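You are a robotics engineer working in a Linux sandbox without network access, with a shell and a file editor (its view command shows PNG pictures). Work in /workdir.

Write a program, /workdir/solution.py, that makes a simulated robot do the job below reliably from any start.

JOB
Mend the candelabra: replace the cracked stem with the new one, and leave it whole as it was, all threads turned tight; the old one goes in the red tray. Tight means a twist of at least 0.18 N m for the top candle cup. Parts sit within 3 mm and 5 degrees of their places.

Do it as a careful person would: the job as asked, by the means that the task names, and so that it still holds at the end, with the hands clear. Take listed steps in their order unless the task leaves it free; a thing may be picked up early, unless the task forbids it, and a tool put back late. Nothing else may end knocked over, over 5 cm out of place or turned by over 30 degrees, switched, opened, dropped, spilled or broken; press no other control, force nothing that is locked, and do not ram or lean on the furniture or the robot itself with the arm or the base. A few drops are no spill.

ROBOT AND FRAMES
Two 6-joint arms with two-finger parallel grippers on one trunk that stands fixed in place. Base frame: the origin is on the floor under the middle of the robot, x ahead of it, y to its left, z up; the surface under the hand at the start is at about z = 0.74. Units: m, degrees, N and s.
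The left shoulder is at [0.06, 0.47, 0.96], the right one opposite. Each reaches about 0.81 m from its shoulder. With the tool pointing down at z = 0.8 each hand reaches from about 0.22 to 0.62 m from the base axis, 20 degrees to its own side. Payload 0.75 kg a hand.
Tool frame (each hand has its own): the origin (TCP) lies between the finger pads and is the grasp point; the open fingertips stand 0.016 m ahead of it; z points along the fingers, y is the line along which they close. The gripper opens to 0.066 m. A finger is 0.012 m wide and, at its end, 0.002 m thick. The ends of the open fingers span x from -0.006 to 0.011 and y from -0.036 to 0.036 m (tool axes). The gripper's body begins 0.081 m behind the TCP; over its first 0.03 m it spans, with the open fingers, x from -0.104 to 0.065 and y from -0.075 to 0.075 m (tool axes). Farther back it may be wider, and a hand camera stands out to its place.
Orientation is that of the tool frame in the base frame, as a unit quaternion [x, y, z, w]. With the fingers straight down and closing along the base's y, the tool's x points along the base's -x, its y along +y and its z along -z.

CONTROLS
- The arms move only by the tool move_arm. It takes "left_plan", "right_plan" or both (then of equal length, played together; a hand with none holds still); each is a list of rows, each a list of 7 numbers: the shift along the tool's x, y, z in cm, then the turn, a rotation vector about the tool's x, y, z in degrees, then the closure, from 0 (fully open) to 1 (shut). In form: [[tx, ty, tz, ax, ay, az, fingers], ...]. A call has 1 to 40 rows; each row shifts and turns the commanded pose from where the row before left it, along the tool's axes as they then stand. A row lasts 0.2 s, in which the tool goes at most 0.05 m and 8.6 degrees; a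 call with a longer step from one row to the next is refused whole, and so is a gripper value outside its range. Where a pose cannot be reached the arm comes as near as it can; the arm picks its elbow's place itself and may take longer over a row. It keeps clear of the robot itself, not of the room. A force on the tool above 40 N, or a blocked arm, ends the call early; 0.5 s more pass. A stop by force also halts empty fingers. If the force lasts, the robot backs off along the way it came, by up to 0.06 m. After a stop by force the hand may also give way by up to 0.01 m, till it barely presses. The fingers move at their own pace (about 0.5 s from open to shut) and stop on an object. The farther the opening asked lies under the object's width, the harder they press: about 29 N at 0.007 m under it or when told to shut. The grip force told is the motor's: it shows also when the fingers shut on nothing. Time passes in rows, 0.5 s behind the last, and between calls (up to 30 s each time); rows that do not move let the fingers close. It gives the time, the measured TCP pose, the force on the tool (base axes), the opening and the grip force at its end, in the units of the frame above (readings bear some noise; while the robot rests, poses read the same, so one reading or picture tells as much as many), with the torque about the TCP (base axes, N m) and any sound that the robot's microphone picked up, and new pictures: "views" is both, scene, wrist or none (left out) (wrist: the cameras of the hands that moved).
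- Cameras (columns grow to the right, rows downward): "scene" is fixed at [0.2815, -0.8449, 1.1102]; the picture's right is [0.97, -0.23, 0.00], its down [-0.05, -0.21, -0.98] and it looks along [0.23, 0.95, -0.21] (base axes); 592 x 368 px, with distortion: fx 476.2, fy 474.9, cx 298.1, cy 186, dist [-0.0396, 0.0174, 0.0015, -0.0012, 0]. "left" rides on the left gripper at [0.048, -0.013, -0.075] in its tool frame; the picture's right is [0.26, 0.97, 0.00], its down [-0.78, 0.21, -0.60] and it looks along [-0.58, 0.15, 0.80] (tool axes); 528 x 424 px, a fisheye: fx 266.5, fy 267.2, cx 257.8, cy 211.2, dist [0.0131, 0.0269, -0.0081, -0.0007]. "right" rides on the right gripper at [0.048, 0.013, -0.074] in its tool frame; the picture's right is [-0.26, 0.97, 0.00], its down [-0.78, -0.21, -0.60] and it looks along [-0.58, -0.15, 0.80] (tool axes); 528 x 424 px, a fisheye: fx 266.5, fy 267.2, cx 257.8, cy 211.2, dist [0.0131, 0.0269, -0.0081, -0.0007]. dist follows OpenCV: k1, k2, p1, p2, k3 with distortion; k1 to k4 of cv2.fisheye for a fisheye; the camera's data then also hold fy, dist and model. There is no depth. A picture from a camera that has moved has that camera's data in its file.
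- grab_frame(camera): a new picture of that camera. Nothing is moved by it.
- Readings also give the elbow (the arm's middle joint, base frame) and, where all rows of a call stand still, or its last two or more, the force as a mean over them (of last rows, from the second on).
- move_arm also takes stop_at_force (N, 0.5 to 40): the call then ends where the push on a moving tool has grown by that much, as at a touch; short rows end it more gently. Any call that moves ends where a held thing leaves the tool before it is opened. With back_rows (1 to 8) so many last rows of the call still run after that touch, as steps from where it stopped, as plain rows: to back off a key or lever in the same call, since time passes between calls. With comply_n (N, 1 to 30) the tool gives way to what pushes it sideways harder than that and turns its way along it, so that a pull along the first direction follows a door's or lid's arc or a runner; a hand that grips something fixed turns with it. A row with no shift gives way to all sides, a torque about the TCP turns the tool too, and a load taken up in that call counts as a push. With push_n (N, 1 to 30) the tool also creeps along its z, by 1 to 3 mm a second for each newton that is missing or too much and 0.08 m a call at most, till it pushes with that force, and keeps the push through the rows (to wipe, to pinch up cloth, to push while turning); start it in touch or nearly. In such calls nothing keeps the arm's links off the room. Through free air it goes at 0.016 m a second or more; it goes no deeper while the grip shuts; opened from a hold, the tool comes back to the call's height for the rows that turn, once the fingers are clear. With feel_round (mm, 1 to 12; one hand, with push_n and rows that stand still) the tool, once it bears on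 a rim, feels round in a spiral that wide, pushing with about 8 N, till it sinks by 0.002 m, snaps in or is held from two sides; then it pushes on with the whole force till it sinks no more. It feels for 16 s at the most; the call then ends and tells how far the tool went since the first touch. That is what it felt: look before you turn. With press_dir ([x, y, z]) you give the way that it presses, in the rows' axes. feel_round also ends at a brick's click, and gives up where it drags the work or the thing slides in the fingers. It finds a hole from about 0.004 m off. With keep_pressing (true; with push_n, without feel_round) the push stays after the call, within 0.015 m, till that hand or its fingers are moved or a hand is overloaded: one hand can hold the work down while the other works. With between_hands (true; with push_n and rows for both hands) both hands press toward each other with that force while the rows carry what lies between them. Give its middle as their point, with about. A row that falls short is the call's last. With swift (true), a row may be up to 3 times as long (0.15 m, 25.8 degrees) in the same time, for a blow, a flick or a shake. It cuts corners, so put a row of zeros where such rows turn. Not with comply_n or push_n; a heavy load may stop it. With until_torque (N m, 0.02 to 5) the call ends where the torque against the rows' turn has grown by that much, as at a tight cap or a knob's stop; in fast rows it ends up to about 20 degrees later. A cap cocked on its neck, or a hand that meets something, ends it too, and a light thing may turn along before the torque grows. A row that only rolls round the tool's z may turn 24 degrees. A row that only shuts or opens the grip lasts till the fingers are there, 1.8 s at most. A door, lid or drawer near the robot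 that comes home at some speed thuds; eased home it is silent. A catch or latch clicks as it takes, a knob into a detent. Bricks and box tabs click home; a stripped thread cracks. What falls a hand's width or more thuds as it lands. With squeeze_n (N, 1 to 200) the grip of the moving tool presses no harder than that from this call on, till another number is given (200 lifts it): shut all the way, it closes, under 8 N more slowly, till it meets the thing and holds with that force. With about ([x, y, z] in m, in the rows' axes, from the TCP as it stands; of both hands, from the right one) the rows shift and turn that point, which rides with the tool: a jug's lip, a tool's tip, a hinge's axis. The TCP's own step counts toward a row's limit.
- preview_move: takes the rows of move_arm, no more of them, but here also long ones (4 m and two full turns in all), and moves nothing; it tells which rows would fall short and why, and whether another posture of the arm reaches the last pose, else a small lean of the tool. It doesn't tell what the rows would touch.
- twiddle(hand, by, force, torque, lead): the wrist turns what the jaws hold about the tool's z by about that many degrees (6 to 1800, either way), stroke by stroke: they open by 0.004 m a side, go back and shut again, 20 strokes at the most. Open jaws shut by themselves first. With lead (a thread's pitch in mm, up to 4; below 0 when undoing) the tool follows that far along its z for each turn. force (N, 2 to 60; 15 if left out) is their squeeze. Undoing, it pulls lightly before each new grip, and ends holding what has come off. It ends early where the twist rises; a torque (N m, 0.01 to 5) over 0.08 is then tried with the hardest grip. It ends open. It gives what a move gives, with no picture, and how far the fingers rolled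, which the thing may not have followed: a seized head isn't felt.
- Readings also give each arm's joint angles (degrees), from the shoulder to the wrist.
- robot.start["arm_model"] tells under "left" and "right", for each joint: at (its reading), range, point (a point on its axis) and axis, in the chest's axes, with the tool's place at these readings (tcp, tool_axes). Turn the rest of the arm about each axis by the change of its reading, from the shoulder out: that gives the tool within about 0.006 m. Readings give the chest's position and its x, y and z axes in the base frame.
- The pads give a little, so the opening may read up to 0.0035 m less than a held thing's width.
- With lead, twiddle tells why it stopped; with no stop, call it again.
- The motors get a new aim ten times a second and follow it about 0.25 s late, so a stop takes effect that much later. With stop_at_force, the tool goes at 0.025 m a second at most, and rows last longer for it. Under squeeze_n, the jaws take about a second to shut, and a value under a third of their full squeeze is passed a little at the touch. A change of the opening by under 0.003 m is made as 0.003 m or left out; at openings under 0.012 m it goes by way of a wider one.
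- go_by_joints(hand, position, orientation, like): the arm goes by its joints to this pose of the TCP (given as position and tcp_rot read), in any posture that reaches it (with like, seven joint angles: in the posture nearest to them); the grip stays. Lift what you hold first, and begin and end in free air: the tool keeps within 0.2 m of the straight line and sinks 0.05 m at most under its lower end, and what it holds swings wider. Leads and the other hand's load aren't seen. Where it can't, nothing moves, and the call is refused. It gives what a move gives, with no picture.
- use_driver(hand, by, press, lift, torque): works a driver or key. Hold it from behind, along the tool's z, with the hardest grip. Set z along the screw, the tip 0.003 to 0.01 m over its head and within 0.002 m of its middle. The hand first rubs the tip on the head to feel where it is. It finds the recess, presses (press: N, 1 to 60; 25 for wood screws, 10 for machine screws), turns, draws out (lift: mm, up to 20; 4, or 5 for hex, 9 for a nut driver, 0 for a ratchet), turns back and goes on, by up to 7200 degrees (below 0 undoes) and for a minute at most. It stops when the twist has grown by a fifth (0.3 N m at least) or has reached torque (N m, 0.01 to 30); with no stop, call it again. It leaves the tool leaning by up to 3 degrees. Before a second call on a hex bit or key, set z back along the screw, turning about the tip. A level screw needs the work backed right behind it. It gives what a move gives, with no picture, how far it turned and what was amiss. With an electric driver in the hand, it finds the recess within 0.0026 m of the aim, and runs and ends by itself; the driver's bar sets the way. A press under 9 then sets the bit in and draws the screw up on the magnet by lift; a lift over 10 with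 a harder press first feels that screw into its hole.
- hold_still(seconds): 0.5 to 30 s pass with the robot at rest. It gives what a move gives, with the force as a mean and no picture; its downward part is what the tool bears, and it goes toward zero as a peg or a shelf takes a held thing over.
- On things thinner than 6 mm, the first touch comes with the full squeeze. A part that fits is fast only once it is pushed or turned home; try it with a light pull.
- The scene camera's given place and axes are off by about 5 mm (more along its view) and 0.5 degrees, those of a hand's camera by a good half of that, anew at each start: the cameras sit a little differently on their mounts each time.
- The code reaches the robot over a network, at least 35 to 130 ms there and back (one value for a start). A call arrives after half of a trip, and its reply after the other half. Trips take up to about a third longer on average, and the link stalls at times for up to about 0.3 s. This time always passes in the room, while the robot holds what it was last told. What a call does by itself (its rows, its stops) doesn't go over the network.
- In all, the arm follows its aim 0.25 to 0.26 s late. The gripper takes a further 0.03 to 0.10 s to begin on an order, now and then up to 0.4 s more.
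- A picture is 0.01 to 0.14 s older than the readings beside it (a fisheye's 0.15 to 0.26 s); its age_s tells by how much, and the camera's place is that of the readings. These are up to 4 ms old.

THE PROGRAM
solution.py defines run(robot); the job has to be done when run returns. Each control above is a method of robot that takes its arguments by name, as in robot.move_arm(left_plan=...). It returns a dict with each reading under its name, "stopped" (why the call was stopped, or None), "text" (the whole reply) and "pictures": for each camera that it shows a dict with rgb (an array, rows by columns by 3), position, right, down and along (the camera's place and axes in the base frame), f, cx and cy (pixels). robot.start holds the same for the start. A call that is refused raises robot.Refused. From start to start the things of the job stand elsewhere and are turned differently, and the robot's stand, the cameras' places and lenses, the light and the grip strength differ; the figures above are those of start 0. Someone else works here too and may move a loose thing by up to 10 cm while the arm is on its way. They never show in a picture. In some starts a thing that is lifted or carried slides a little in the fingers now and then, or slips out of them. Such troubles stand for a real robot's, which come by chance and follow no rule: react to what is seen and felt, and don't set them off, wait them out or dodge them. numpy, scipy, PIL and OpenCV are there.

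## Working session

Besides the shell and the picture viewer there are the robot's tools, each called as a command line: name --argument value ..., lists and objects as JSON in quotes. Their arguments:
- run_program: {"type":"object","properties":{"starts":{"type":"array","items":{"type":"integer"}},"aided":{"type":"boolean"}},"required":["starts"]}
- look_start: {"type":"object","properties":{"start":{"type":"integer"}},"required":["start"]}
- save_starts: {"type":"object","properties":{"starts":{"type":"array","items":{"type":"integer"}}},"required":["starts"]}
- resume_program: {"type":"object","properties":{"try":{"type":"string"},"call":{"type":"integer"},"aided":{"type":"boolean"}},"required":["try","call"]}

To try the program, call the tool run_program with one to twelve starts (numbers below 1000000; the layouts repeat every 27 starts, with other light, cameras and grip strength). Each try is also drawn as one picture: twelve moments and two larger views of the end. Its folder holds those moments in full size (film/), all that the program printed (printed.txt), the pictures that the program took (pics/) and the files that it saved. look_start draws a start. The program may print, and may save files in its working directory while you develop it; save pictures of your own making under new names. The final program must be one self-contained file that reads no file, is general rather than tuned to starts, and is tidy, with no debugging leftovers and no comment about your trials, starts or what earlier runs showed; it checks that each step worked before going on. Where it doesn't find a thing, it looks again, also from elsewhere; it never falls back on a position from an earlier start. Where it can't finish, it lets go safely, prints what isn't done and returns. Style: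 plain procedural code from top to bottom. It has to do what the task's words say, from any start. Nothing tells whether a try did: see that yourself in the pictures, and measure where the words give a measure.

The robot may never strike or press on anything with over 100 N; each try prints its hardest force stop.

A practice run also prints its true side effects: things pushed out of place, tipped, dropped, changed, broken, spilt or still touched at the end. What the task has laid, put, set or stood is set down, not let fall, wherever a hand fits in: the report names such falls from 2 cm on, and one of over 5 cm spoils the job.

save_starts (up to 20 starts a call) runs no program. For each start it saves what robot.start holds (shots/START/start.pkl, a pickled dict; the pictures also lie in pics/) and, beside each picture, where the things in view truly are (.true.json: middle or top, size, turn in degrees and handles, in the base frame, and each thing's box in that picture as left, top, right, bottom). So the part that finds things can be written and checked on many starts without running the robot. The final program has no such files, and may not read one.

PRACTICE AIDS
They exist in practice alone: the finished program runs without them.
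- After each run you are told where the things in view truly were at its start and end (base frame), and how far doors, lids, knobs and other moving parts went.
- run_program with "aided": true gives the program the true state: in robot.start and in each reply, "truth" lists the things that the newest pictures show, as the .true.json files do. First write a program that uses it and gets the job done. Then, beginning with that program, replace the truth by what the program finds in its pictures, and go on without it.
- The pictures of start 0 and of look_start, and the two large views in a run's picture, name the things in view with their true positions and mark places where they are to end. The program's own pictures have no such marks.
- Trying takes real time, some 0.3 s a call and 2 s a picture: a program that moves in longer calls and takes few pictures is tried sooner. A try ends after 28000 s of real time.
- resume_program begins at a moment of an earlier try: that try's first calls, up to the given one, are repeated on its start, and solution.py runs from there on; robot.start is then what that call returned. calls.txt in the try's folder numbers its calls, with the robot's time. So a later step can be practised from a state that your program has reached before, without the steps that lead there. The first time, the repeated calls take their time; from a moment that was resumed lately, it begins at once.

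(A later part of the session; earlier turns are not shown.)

run_program --starts '[82,85,87,101,107,77,35,36,37,38,42,45]' --aided true

```text
start 82: the program ran to its end; ended at 1288 s after 589 calls; force stops 0; side effects: none; picture: runs/032_start82/film.png
truly, at the start (base frame, m): candelabra foot middle [0.434, 0.086, 0.833], turned -5.0 degrees; new stem middle [0.514, 0.266, 0.773], turned -85.0 degrees; brass collar middle [0.434, 0.086, 0.84], turned -5.0 degrees; brass arm piece middle [0.434, 0.086, 0.87], turned -5.0 degrees; white china ball middle [0.434, 0.086, 0.887], turned -5.0 degrees; brass drip pan middle [0.434, 0.086, 0.909], turned -5.0 degrees; top candle cup middle [0.434, 0.086, 0.933], turned -5.0 degrees; cracked stem middle [0.434, 0.086, 0.8], turned -5.0 degrees; scrap tray top [0.49, -0.119, 0.744], turned -76.0 degrees; red tray middle [0.49, -0.119, 0.754], turned -76.0 degrees; cedar block middle [0.295, -0.385, 0.779], turned -73.0 degrees; folded grey shorts middle [0.336, -0.382, 0.763], turned -89.0 degrees; brush middle [0.37, -0.385, 0.784], turned -88.0 degrees
truly, at the end (base frame, m): candelabra foot middle [0.436, 0.084, 0.833], turned -5.0 degrees; new stem middle [0.436, 0.084, 0.8], turned -99.0 degrees; brass collar middle [0.436, 0.084, 0.84], turned -4.0 degrees; brass arm piece middle [0.436, 0.084, 0.87], turned -5.0 degrees; white china ball middle [0.436, 0.084, 0.887], turned -3.0 degrees; brass drip pan middle [0.436, 0.084, 0.909], turned -5.0 degrees; top candle cup middle [0.436, 0.084, 0.933], turned 128.0 degrees; cracked stem middle [0.495, -0.12, 0.776], turned -31.0 degrees; scrap tray top [0.49, -0.119, 0.744], turned -76.0 degrees; brush middle [0.37, -0.385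, 0.784], turned -88.0 degrees; cedar block middle [0.295, -0.385, 0.779], turned -73.0 degrees; folded grey shorts middle [0.336, -0.382, 0.763], turned -89.0 degrees; folded black shorts middle [0.323, -0.392, 0.747], turned -91.0 degrees; green t-shirt middle [0.57, -0.351, 0.776], its own corners (two of the hem, then the upper outer ends) [[0.491, -0.355, 0.745], [0.563, -0.347, 0.745], [0.619, -0.449, 0.745], [0.515, -0.274, 0.745]], the middle of its top edge [0.654, -0.374, 0.749], 21% lying open; white tray middle [0.567, -0.36, 0.765], turned -90.0 degrees; red tray middle [0.49, -0.119, 0.754], turned -76.0 degrees
Setback: the new stem slid in the fingers.
The candle cup is tight: the wrist read 0.35 N m.
The candelabra is mended.
 real 2697 s cpu 161

start 85: the program did not end by itself; ended at 316 s after 167 calls; force stops 0; side effects: none; picture: runs/032_start85/film.png
truly, at the start (base frame, m): candelabra foot middle [0.44, 0.163, 0.833], turned -6.0 degrees; new stem middle [0.555, 0.346, 0.773], turned -91.0 degrees; brass collar middle [0.44, 0.163, 0.84], turned -6.0 degrees; brass arm piece middle [0.44, 0.163, 0.87], turned -6.0 degrees; white china ball middle [0.44, 0.163, 0.887], turned -6.0 degrees; brass drip pan middle [0.44, 0.163, 0.909], turned -6.0 degrees; top candle cup middle [0.44, 0.163, 0.933], turned -6.0 degrees; cracked stem middle [0.44, 0.163, 0.8], turned -6.0 degrees; scrap tray top [0.496, -0.069, 0.744], turned -90.0 degrees; red tray middle [0.496, -0.069, 0.754], turned -90.0 degrees; cedar block middle [0.345, -0.335, 0.779], turned -73.0 degrees; folded grey shorts middle [0.386, -0.332, 0.763], turned -89.0 degrees; brush middle [0.42, -0.335, 0.784], turned -88.0 degrees; folded black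 shorts middle [0.373, -0.342, 0.747], turned -91.0 degrees
truly, at the end (base frame, m): candelabra foot middle [0.439, 0.163, 0.833], turned -6.0 degrees; new stem middle [0.555, 0.346, 0.773], turned -91.0 degrees; brass collar middle [0.439, 0.163, 0.84], turned -6.0 degrees; brass arm piece middle [0.44, 0.162, 0.87], turned -39.0 degrees; white china ball middle [0.39, 0.428, 0.756], turned 26.0 degrees; brass drip pan middle [0.471, 0.291, 0.746], turned 10.0 degrees; top candle cup middle [0.323, 0.359, 0.758], turned -73.0 degrees; cracked stem middle [0.439, 0.163, 0.8], turned -6.0 degrees; scrap tray top [0.496, -0.069, 0.744], turned -90.0 degrees; brush middle [0.42, -0.335, 0.784], turned -88.0 degrees; cedar block middle [0.345, -0.335, 0.779], turned -73.0 degrees; folded grey shorts middle [0.386, -0.332, 0.763], turned -89.0 degrees; red tray middle [0.496, -0.069, 0.754], turned -90.0 degrees; folded black shorts middle [0.373, -0.342, 0.747], turned -91.0 degrees; green t-shirt middle [0.62, -0.301, 0.776], its own corners (two of the hem, then the upper outer ends) [[0.541, -0.305, 0.745], [0.613, -0.297, 0.745], [0.669, -0.399, 0.745], [0.565, -0.224, 0.745]], the middle of its top edge [0.704, -0.324, 0.749], 21% lying open; white tray middle [0.617, -0.31, 0.765], turned -90.0 degrees

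start 87: the program ran to its end; ended at 1433 s after 687 calls; force stops 0; side effects: none; picture: runs/032_start87/film.png
truly, at the start (base frame, m): candelabra foot middle [0.449, 0.09, 0.833], turned 45.0 degrees; new stem middle [0.496, 0.255, 0.773], turned -120.0 degrees; brass collar middle [0.449, 0.09, 0.84], turned 45.0 degrees; brass arm piece middle [0.449, 0.09, 0.87], turned 45.0 degrees; white china ball middle [0.449, 0.09, 0.887], turned 45.0 degrees; brass drip pan middle [0.449, 0.09, 0.909], turned 45.0 degrees; top candle cup middle [0.449, 0.09, 0.933], turned 45.0 degrees; cracked stem middle [0.449, 0.09, 0.8], turned 45.0 degrees; scrap tray top [0.511, -0.171, 0.744], turned -92.0 degrees; red tray middle [0.511, -0.171, 0.754], turned -92.0 degrees; cedar ring middle [0.335, 0.505, 0.79], turned -81.0 degrees; cedar block middle [0.295, -0.435, 0.779], turned -73.0 degrees; folded grey shorts middle [0.336, -0.432, 0.763], turned -89.0 degrees; brush middle [0.37, -0.435, 0.784], turned -88.0 degrees; folded orange t-shirt middle [0.336, 0.51, 0.771], turned -89.0 degrees
truly, at the end (base frame, m): candelabra foot middle [0.448, 0.087, 0.833], turned 41.0 degrees; new stem middle [0.449, 0.086, 0.8], turned 142.0 degrees; brass collar middle [0.449, 0.086, 0.84], turned 41.0 degrees; brass arm piece middle [0.449, 0.087, 0.87], turned 41.0 degrees; white china ball middle [0.449, 0.087, 0.887], turned 41.0 degrees; brass drip pan middle [0.449, 0.087, 0.909], turned 42.0 degrees; top candle cup middle [0.448, 0.087, 0.933], turned 103.0 degrees; cracked stem middle [0.513, -0.168, 0.776], turned 15.0 degrees; scrap tray top [0.511, -0.171, 0.744], turned -92.0 degrees; brush middle [0.37, -0.435, 0.784], turned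 -88.0 degrees; folded grey shorts middle [0.336, -0.432, 0.763], turned -89.0 degrees; green t-shirt middle [0.57, -0.401, 0.776], its own corners (two of the hem, then the upper outer ends) [[0.491, -0.405, 0.745], [0.563, -0.397, 0.745], [0.619, -0.499, 0.745], [0.515, -0.324, 0.745]], the middle of its top edge [0.654, -0.424, 0.749], 21% lying open; red tray middle [0.511, -0.171, 0.754], turned -92.0 degrees; cedar block middle [0.295, -0.435, 0.779], turned -73.0 degrees; folded black shorts middle [0.323, -0.442, 0.747], turned -91.0 degrees; white tray middle [0.567, -0.41, 0.765], turned -90.0 degrees
Setback: the new stem slipped out.
The candle cup is tight: the wrist read 0.35 N m.
The candelabra is mended.
 real 2859 s cpu 195

start 101: the simulator could not run this start; take another

start 107: the program did not end by itself; ended at 278 s after 157 calls; force stops 0; side effects: candle ball is still touched; picture: runs/032_start107/film.png
truly, at the start (base frame, m): candelabra foot middle [0.432, 0.046, 0.833], turned 48.0 degrees; new stem middle [0.503, 0.314, 0.773], turned -52.0 degrees; brass collar middle [0.432, 0.046, 0.84], turned 48.0 degrees; brass arm piece middle [0.432, 0.046, 0.87], turned 48.0 degrees; white china ball middle [0.432, 0.046, 0.887], turned 48.0 degrees; brass drip pan middle [0.432, 0.046, 0.909], turned 48.0 degrees; top candle cup middle [0.432, 0.046, 0.933], turned 48.0 degrees; cracked stem middle [0.432, 0.046, 0.8], turned 48.0 degrees; scrap tray top [0.448, -0.124, 0.744], turned -100.0 degrees; red tray middle [0.448, -0.124, 0.754], turned -100.0 degrees; cedar block middle [0.295, -0.385, 0.779], turned -73.0 degrees; brush middle [0.37, -0.385, 0.784], turned -88.0 degrees; folded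 grey shorts middle [0.336, -0.382, 0.763], turned -89.0 degrees; folded black shorts middle [0.323, -0.392, 0.747], turned -91.0 degrees
truly, at the end (base frame, m): candelabra foot middle [0.432, 0.046, 0.833], turned 49.0 degrees; new stem middle [0.503, 0.314, 0.773], turned -52.0 degrees; brass collar middle [0.432, 0.046, 0.84], turned 50.0 degrees; brass arm piece middle [0.432, 0.046, 0.87], turned 50.0 degrees; white china ball middle [0.356, 0.325, 0.826], turned 73.0 degrees; brass drip pan middle [0.612, 0.193, 0.746], turned 73.0 degrees; top candle cup middle [0.317, 0.25, 0.758], turned -78.0 degrees; cracked stem middle [0.432, 0.046, 0.8], turned 49.0 degrees; scrap tray top [0.448, -0.124, 0.744], turned -100.0 degrees; cedar ring middle [0.335, 0.555, 0.79], turned -81.0 degrees; folded orange t-shirt middle [0.336, 0.56, 0.771], turned -89.0 degrees; folded red t-shirt middle [0.335, 0.552, 0.75], turned -91.0 degrees; brush middle [0.37, -0.385, 0.784], turned -88.0 degrees; tub middle [0.567, 0.53, 0.777], turned -90.0 degrees; blue shorts middle [0.571, 0.53, 0.775], its own corners (two of the hem, then the upper outer ends) [[0.522, 0.546, 0.745], [0.564, 0.43, 0.745], [0.605, 0.478, 0.745], [0.602, 0.523, 0.745]], the middle of its top edge [0.665, 0.559, 0.749], 26% lying open; folded grey shorts middle [0.336, -0.382, 0.763], turned -89.0 degrees

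start 77: the program ran to its end; ended at 980 s after 435 calls; force stops 0; side effects: candle ball broken; picture: runs/032_start77/film.png
truly, at the start (base frame, m): candelabra foot middle [0.462, 0.172, 0.833], turned 32.0 degrees; new stem middle [0.515, 0.322, 0.773], turned -127.0 degrees; brass collar middle [0.462, 0.172, 0.84], turned 32.0 degrees; brass arm piece middle [0.462, 0.172, 0.87], turned 32.0 degrees; white china ball middle [0.462, 0.172, 0.887], turned 32.0 degrees; brass drip pan middle [0.462, 0.172, 0.909], turned 32.0 degrees; top candle cup middle [0.462, 0.172, 0.933], turned 32.0 degrees; cracked stem middle [0.462, 0.172, 0.8], turned 32.0 degrees; scrap tray top [0.425, -0.101, 0.744], turned -90.0 degrees; red tray middle [0.425, -0.101, 0.754], turned -90.0 degrees; cedar ring middle [0.335, 0.555, 0.79], turned -81.0 degrees; folded orange t-shirt middle [0.336, 0.56, 0.771], turned -89.0 degrees; cedar block middle [0.295, -0.385, 0.779], turned -73.0 degrees; folded grey shorts middle [0.336, -0.382, 0.763], turned -89.0 degrees; brush middle [0.37, -0.385, 0.784], turned -88.0 degrees
truly, at the end (base frame, m): candelabra foot middle [0.462, 0.172, 0.833], turned 32.0 degrees; new stem middle [0.462, 0.172, 0.8], turned 163.0 degrees; brass collar middle [0.462, 0.172, 0.84], turned 36.0 degrees; brass arm piece middle [0.462, 0.173, 0.87], turned 32.0 degrees; brass drip pan middle [0.565, 0.01, 0.746], turned 21.0 degrees; top candle cup middle [0.289, -0.102, 0.758], turned -105.0 degrees; cracked stem middle [0.426, -0.101, 0.776], turned 2.0 degrees; scrap tray top [0.425, -0.101, 0.744], turned -90.0 degrees; cedar ring middle [0.335, 0.555, 0.79], turned -81.0 degrees; brush middle [0.37, -0.385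, 0.784], turned -88.0 degrees; folded orange t-shirt middle [0.336, 0.56, 0.771], turned -89.0 degrees; cedar block middle [0.295, -0.385, 0.779], turned -73.0 degrees; folded grey shorts middle [0.336, -0.382, 0.763], turned -89.0 degrees; folded red t-shirt middle [0.335, 0.552, 0.75], turned -91.0 degrees; blue shorts middle [0.571, 0.53, 0.775], its own corners (two of the hem, then the upper outer ends) [[0.522, 0.546, 0.745], [0.564, 0.43, 0.745], [0.605, 0.478, 0.745], [0.602, 0.523, 0.745]], the middle of its top edge [0.665, 0.559, 0.749], 26% lying open; green t-shirt middle [0.57, -0.351, 0.776], its own corners (two of the hem, then the upper outer ends) [[0.491, -0.355, 0.745], [0.563, -0.347, 0.745], [0.619, -0.449, 0.745], [0.515, -0.274, 0.745]], the middle of its top edge [0.654, -0.374, 0.749], 21% lying open
Setback: the ball slipped out.
Stopped: the ball is nowhere to be seen. Not done: put on the ball, put on the drip pan, put on the candle cup, tighten the candle cup, check all parts up to the candle cup.
 real 2094 s cpu 171

start 35: the program ran to its end; ended at 1161 s after 530 calls; force stops 0; side effects: none; picture: runs/032_start35/film.png
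truly, at the start (base frame, m): candelabra foot middle [0.408, 0.072, 0.833], turned -73.0 degrees; new stem middle [0.509, 0.304, 0.773], turned -64.0 degrees; brass collar middle [0.408, 0.072, 0.84], turned -73.0 degrees; brass arm piece middle [0.408, 0.072, 0.87], turned -73.0 degrees; white china ball middle [0.408, 0.072, 0.887], turned -73.0 degrees; brass drip pan middle [0.408, 0.072, 0.909], turned -73.0 degrees; top candle cup middle [0.408, 0.072, 0.933], turned -73.0 degrees; cracked stem middle [0.408, 0.072, 0.8], turned -73.0 degrees; scrap tray top [0.474, -0.101, 0.744], turned -95.0 degrees; red tray middle [0.474, -0.101, 0.754], turned -95.0 degrees; cedar block middle [0.295, -0.385, 0.779], turned -73.0 degrees; brush middle [0.37, -0.385, 0.784], turned -88.0 degrees; folded grey shorts middle [0.336, -0.382, 0.763], turned -89.0 degrees; folded black shorts middle [0.323, -0.392, 0.747], turned -91.0 degrees
truly, at the end (base frame, m): candelabra foot middle [0.406, 0.071, 0.833], turned -75.0 degrees; new stem middle [0.406, 0.07, 0.8], turned -101.0 degrees; brass collar middle [0.406, 0.07, 0.84], turned -74.0 degrees; brass arm piece middle [0.406, 0.071, 0.87], turned -75.0 degrees; white china ball middle [0.406, 0.071, 0.887], turned -74.0 degrees; brass drip pan middle [0.406, 0.071, 0.909], turned -73.0 degrees; top candle cup middle [0.406, 0.071, 0.933], turned -173.0 degrees; cracked stem middle [0.478, -0.097, 0.776], turned -96.0 degrees; scrap tray top [0.474, -0.101, 0.744], turned -95.0 degrees; brush middle [0.37, -0.385, 0.784], turned -88.0 degrees; folded grey shorts middle [0.336, -0.382, 0.763], turned -89.0 degrees; cedar block middle [0.295, -0.385, 0.779], turned -73.0 degrees; green t-shirt middle [0.57, -0.351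, 0.776], its own corners (two of the hem, then the upper outer ends) [[0.491, -0.355, 0.745], [0.563, -0.347, 0.745], [0.619, -0.449, 0.745], [0.515, -0.274, 0.745]], the middle of its top edge [0.654, -0.374, 0.749], 21% lying open; folded black shorts middle [0.323, -0.392, 0.747], turned -91.0 degrees; white tray middle [0.567, -0.36, 0.765], turned -90.0 degrees; red tray middle [0.474, -0.101, 0.754], turned -95.0 degrees
The candle cup is tight: the wrist read 0.37 N m.
The candelabra is mended.
 real 2444 s cpu 152

start 36: the program ran to its end; ended at 1195 s after 533 calls; force stops 0; side effects: none; picture: runs/032_start36/film.png
truly, at the start (base frame, m): candelabra foot middle [0.493, 0.131, 0.833], turned -9.0 degrees; new stem middle [0.484, 0.275, 0.773], turned -109.0 degrees; brass collar middle [0.493, 0.131, 0.84], turned -9.0 degrees; brass arm piece middle [0.493, 0.131, 0.87], turned -9.0 degrees; white china ball middle [0.493, 0.131, 0.887], turned -9.0 degrees; brass drip pan middle [0.493, 0.131, 0.909], turned -9.0 degrees; top candle cup middle [0.493, 0.131, 0.933], turned -9.0 degrees; cracked stem middle [0.493, 0.131, 0.8], turned -9.0 degrees; scrap tray top [0.449, -0.097, 0.744], turned -85.0 degrees; red tray middle [0.449, -0.097, 0.754], turned -85.0 degrees; cedar block middle [0.295, -0.385, 0.779], turned -73.0 degrees
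truly, at the end (base frame, m): candelabra foot middle [0.491, 0.128, 0.833], turned -12.0 degrees; new stem middle [0.491, 0.127, 0.8], turned -133.0 degrees; brass collar middle [0.491, 0.127, 0.84], turned -13.0 degrees; brass arm piece middle [0.492, 0.128, 0.87], turned -12.0 degrees; white china ball middle [0.491, 0.128, 0.887], turned -12.0 degrees; brass drip pan middle [0.491, 0.128, 0.909], turned -12.0 degrees; top candle cup middle [0.491, 0.128, 0.933], turned -157.0 degrees; cracked stem middle [0.45, -0.094, 0.776], turned -35.0 degrees; scrap tray top [0.449, -0.097, 0.744], turned -85.0 degrees; brush middle [0.37, -0.385, 0.784], turned -88.0 degrees; cedar block middle [0.295, -0.385, 0.779], turned -73.0 degrees; folded grey shorts middle [0.336, -0.382, 0.763], turned -89.0 degrees; green t-shirt middle [0.57, -0.351, 0.776], its own corners (two of the hem, then the upper outer ends) [[0.491, -0.355, 0.745], [0.563, -0.347, 0.745], [0.619, -0.449, 0.745], [0.515, -0.274, 0.745]], the middle of its top edge [0.654, -0.374, 0.749], 21% lying open; folded black shorts middle [0.323, -0.392, 0.747], turned -91.0 degrees; white tray middle [0.567, -0.36, 0.765], turned -90.0 degrees; red tray middle [0.449, -0.097, 0.754], turned -85.0 degrees
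The candle cup is tight: the wrist read 0.40 N m.
The candelabra is mended.
 real 2502 s cpu 154

start 37: the program ran to its end; ended at 1053 s after 544 calls; force stops 0; side effects: none; picture: runs/032_start37/film.png
truly, at the start (base frame, m): candelabra foot middle [0.42, 0.086, 0.833], turned 59.0 degrees; new stem middle [0.552, 0.37, 0.773], turned -81.0 degrees; brass collar middle [0.42, 0.086, 0.84], turned 59.0 degrees; brass arm piece middle [0.42, 0.086, 0.87], turned 59.0 degrees; white china ball middle [0.42, 0.086, 0.887], turned 59.0 degrees; brass drip pan middle [0.42, 0.086, 0.909], turned 59.0 degrees; top candle cup middle [0.42, 0.086, 0.933], turned 59.0 degrees; cracked stem middle [0.42, 0.086, 0.8], turned 59.0 degrees; scrap tray top [0.565, -0.077, 0.744], turned -87.0 degrees; cedar block middle [0.345, -0.335, 0.779], turned -73.0 degrees; folded grey shorts middle [0.386, -0.332, 0.763], turned -89.0 degrees; brush middle [0.42, -0.335, 0.784], turned -88.0 degrees; folded black shorts middle [0.373, -0.342, 0.747], turned -91.0 degrees; red tray middle [0.565, -0.077, 0.754], turned -87.0 degrees
truly, at the end (base frame, m): candelabra foot middle [0.419, 0.086, 0.833], turned 56.0 degrees; new stem middle [0.419, 0.086, 0.8], turned -147.0 degrees; brass collar middle [0.419, 0.086, 0.84], turned 57.0 degrees; brass arm piece middle [0.418, 0.086, 0.87], turned 56.0 degrees; white china ball middle [0.418, 0.086, 0.887], turned 55.0 degrees; brass drip pan middle [0.419, 0.086, 0.909], turned 55.0 degrees; top candle cup middle [0.419, 0.086, 0.933], turned -79.0 degrees; cracked stem middle [0.57, -0.075, 0.776], turned 30.0 degrees; scrap tray top [0.565, -0.077, 0.744], turned -87.0 degrees; brush middle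 [0.42, -0.335, 0.784], turned -88.0 degrees; cedar block middle [0.345, -0.335, 0.779], turned -73.0 degrees; folded grey shorts middle [0.386, -0.332, 0.763], turned -89.0 degrees; folded black shorts middle [0.373, -0.342, 0.747], turned -91.0 degrees; green t-shirt middle [0.62, -0.301, 0.776], its own corners (two of the hem, then the upper outer ends) [[0.541, -0.305, 0.745], [0.613, -0.297, 0.745], [0.669, -0.399, 0.745], [0.565, -0.224, 0.745]], the middle of its top edge [0.704, -0.324, 0.749], 21% lying open; white tray middle [0.617, -0.31, 0.765], turned -90.0 degrees; red tray middle [0.565, -0.077, 0.754], turned -87.0 degrees
The candle cup is tight: the wrist read 0.36 N m.
The candelabra is mended.
 real 2365 s cpu 148

start 38: the simulator could not run this start; take another

start 42: the simulator could not run this start; take another

start 45: the program ran to its end; ended at 1043 s after 538 calls; force stops 0; side effects: none; picture: runs/032_start45/film.png
truly, at the start (base frame, m): candelabra foot middle [0.458, 0.089, 0.833], turned 4.0 degrees; new stem middle [0.447, 0.295, 0.773], turned -61.0 degrees; brass collar middle [0.458, 0.089, 0.84], turned 4.0 degrees; brass arm piece middle [0.458, 0.089, 0.87], turned 4.0 degrees; white china ball middle [0.458, 0.089, 0.887], turned 4.0 degrees; brass drip pan middle [0.458, 0.089, 0.909], turned 4.0 degrees; top candle cup middle [0.458, 0.089, 0.933], turned 4.0 degrees; cracked stem middle [0.458, 0.089, 0.8], turned 4.0 degrees; scrap tray top [0.43, -0.106, 0.744], turned -116.0 degrees; red tray middle [0.43, -0.106, 0.754], turned -116.0 degrees; cedar ring middle [0.335, 0.555, 0.79], turned -81.0 degrees
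truly, at the end (base frame, m): candelabra foot middle [0.46, 0.09, 0.833], turned 4.0 degrees; new stem middle [0.46, 0.09, 0.8], turned -89.0 degrees; brass collar middle [0.461, 0.09, 0.84], turned 3.0 degrees; brass arm piece middle [0.461, 0.09, 0.87], turned 4.0 degrees; white china ball middle [0.461, 0.09, 0.887], turned 4.0 degrees; brass drip pan middle [0.46, 0.09, 0.909], turned 3.0 degrees; top candle cup middle [0.46, 0.09, 0.933], turned -144.0 degrees; cracked stem middle [0.432, -0.105, 0.776], turned -27.0 degrees; scrap tray top [0.43, -0.106, 0.744], turned -116.0 degrees; brush middle [0.37, -0.385, 0.784], turned -88.0 degrees; folded grey shorts middle [0.336, -0.382, 0.763], turned -89.0 degrees; green t-shirt middle [0.57, -0.351, 0.776], its own corners (two of the hem, then the upper outer ends) [[0.491, -0.355, 0.745], [0.563, -0.347, 0.745], [0.619, -0.449, 0.745], [0.515, -0.274, 0.745]], the middle of its top edge [0.654, -0.374, 0.749], 21% lying open; folded black shorts middle [0.323, -0.392, 0.747], turned -91.0 degrees; white tray middle [0.567, -0.36, 0.765], turned -90.0 degrees; red tray middle [0.43, -0.106, 0.754], turned -116.0 degrees; cedar ring middle [0.335, 0.555, 0.79], turned -81.0 degrees
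The candle cup is tight: the wrist read 0.37 N m.
The candelabra is mended.
 real 2382 s cpu 156
```

```bash
cd /workdir; free -m; df -h . | tail -1; du -sh runs; for s in 85 107 101 38 42; do echo == $s; ls runs/032_start$s 2>&1 | tr '\n' ' '; tail -n 3 runs/032_start$s/printed.txt 2>/dev/null| cut -c1-200; tail -n 3 runs/032_start$s/out.txt 2>/dev/null | cut -c1-200; done; cat /sys/fs/cgroup/memory.max /sys/fs/cgroup/memory.events 2>/dev/null; cat dev/s.sh dev/o.sh
```

```text
               total        used        free      shared  buff/cache   available
Mem:            3984         329        3631          13         254        3655
Swap:              0           0           0
/dev/vda        252G  7.4G   74G  10% /
5.8G	runs
== 85
calls.txt film film.png out.txt pics printed.txt solution.py [165 314s]     gap l 45.6 -> 45.6 [441.5 163.1 868.2]
[166 316s]     mv l 4 [425.8 176.2 923.2] err [-0.1  0.8 -2.4] q [-0. 50.  2.] F [-0.7  0.4 -1. ] gap 65.6
[167 316s] TRUTH piece 440 162 870 y-39 t0
== 107
calls.txt film film.png out.txt pics printed.txt solution.py [154 270s]     mv l 11 [431.6  44.6 959.7] err [ 0.6  0.4 -3.3] q [ 3. 64.  5.] F [ 3.6 -3.1 -0.6] gap 38.4
[155 272s]     mv l 2 [ 430.6   44.1 1000.9] err [-0.9 -0.5  0.9] q [ 2. 71.  5.] F [-1.6  2.6 -2.1] gap 38.4
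[156 275s]     mv l 9 [ 356.6  323.2 1000.3] err [-0.1 -1.   0.3] q [ 3. 56.  4.] F [ 3.1 -2.5 -0.3] gap 38.4
== 101
out.txt pics printed.txt solution.py [259 550s]   fit#190 r red1 [ 428.7 -161.1  745.5] tilt [-0.1  0. ] yaw 57 sc 0.86 sup 0.79 n 137
[260 552s]     mv r 1 [ 427.7 -160.6  851.8] err [-1.2  1.4  0.2] q [-1. -6.  3.] F [-2.4 -1.  -2.2] gap 49.7
[261 552s] TRUTH stem 430 -158 841 y26 t2
== 38
out.txt pics printed.txt solution.py [252 559s]     mv r 5 [ 494.6 -159.6  997. ] err [-0.9 -0.5 -3. ] q [ 3. 26. -1.] F [-0.6 -0.7 -2.7] gap 49.7
[253 562s]     mv r 8 [ 492.8 -157.9  851.7] err [-2.8  1.2 -1.7] q [ 6.  1. -4.] F [ 0.1  0.1 -1. ] gap 49.7
[254 562s] TRUTH stem 494 -158 843 y-70 t0
== 42
out.txt pics printed.txt solution.py [293 613s]   fit#214 r blue1 [449.5  55.8 918.9] tilt [ 1.1 -1.1] yaw -36 sc 0.74 sup 0.97 n 80
[293 613s] OFFSET new stem [ 1.1 -0.2  5.8] across -1.0 own [ 4.1 -4.   4.3]
[294 615s]     mv r 2 [ 373.2  -55.6 1001. ] err [0.6 0.4 1. ] q [ 3. -8. -5.] F [-1.2 -0.8 -1. ] gap 66.1
#!/bin/bash
# s.sh run : compact summary
/workdir/dev/o.sh $1 ${2:-0} 9999 'OFFSET|STEP|!!|Setb|COMES|WRENCH|MISSING|TRUTH foot|Stopp' | sed -E 's/; .*//; s/ call [0-9]+//; s/ own .*//; s/OFFSET [a-z ]*/O/; s/ [0-9]+s\]/]/; s/TRUTH //; s/ 833 / /; s/stopped in row [0-9]+ \(left hand\)://' | awk '/STEP/{printf "\n"} {printf "%s ", $0}'; echo
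#!/bin/bash
# o.sh run from [to] [grep]
awk -v a=$2 -v b=${3:-99999} '{n=substr($1,2)+0} /^\[/{ok=(n>=a && n<=b)} ok' /workdir/runs/$1*/out.txt | sed 's/  */ /g; s/\[ /[/g' | grep -E "${4:-.}" | cut -c1-${W:-200}
```

```bash
cd /workdir && grep -n -B14 -A6 "Setback" runs/032_start77/out.txt | cut -c1-190 | head -40; grep -n "sound\|hear\|!!" runs/032_start77/out.txt | cut -c1-250 | head
```

```text
595-[367 837s]   fit#214 l brass17 [465.7 174.  844.6] tilt [ 0.4 -0.2] yaw 32 sc 0.80 sup 0.83 n 344
596-[367 837s] STEP 11 call 367 mount ['ball']
597-[367 837s] PLAN foot [465.7 174. ] relay [405.  55.] [('crac', 0, [395, 80]), ('new ', 0, [405, 55]), ('coll', 0, [605, 195]), ('arm ', 0, [345, 385]), ('ball', 0, [285, 315]), ('drip', 
598-[368 842s]     mv l 4 [ 468.6  174.7 1001.6] err [-0.3 -1.1  1.6] q [ -4.  94. -67.] F [ 2.4 -1.9  0.4] gap 65.6
599-[369 845s]     mv l 12 [ 272.   323.5 1002.2] err [1.3 0.4 2.2] q [-4. 62.  0.] F [ 1.1 -0.3 -1. ] gap 65.6
600-[370 849s]     mv l 10 [272.9 321.  822.3] err [ 2.2 -2.1  2.6] q [-3. 15. -0.] F [ 1.3 -0.2 -0.3] gap 65.6
601-[371 849s]   fit#215 l white1 [285.9 318.1 741.6] tilt [-0.   0.1] yaw 3 sc 0.81 sup 0.94 n 91
602-[372 852s]     mv l 3 [277.8 322.5 799.3] err [ 0.4 -1.3  0.8] q [-4.  9.  1.] F [0.4 0.4 0.8] gap 65.6
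603-[373 855s]     mv l 5 [288.3 316.7 766.3] err [ 1.8 -1.   1.1] q [-6.  1.  3.] F [-0.   0.4 -0.3] gap 65.6
604-[374 855s]   fit#216 l white1 [286.  316.6 740.9] tilt [-0.3  0.2] yaw 2 sc 0.70 sup 0.83 n 141
605-[375 857s]     mv l 1 [287.8 315.6 763.5] err [ 0.1  0.2 -0.4] q [-7.  1.  4.] F [-0.2  0.1  0. ] gap 65.6
606-[376 859s]     gap l 0 -> 38.1 [287.8 315.3 763.5]
607-[377 862s]     mv l 5 [287.5 315.3 791.5] err [-0.3 -0.  -1.1] q [-4.  9.  0.] F [ 0.6 -0.5 -1.1] gap 38.1
608-[378 864s] !! stopped in row 5 (left hand): the held thing left the tool; the commanded pose is now the measured one ['stopped in row 5 (left hand): the held thing left the tool; the com
609:Setback: the ball slipped out.
610-[379 865s] !! None ['heard: crash']
611-[379 865s]     gap r 66.0 -> 65.6 [ 411.9 -283.5 1061.1]
612-[380 866s]     mv r 1 [ 413.  -283.3 1060.4] err [-0.2 -1.   0.4] q [-3. 63. -4.] F [1.1 0.2 1. ] gap 65.6
613-[381 868s]     gap l 66.0 -> 66.0 [288.5 315.3 913.5]
614-[382 869s]     mv l 3 [ 290.5  314.9 1003.5] err [ 2.  -0.5  3.5] q [-3. 60. -0.] F [-0.3 -0.1 -1.2] gap 66.0
615-[383 872s]     mv l 6 [ 419.7  437.6 1045. ] err [ 1.1 -0.9  5. ] q [-5. 45.  1.] F [0.7 0.  0.7] gap 66.0
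608:[378 864s] !! stopped in row 5 (left hand): the held thing left the tool; the commanded pose is now the measured one ['stopped in row 5 (left hand): the held thing left the tool; the commanded pose is now the measured one']
610:[379 865s] !! None ['heard: crash']
```

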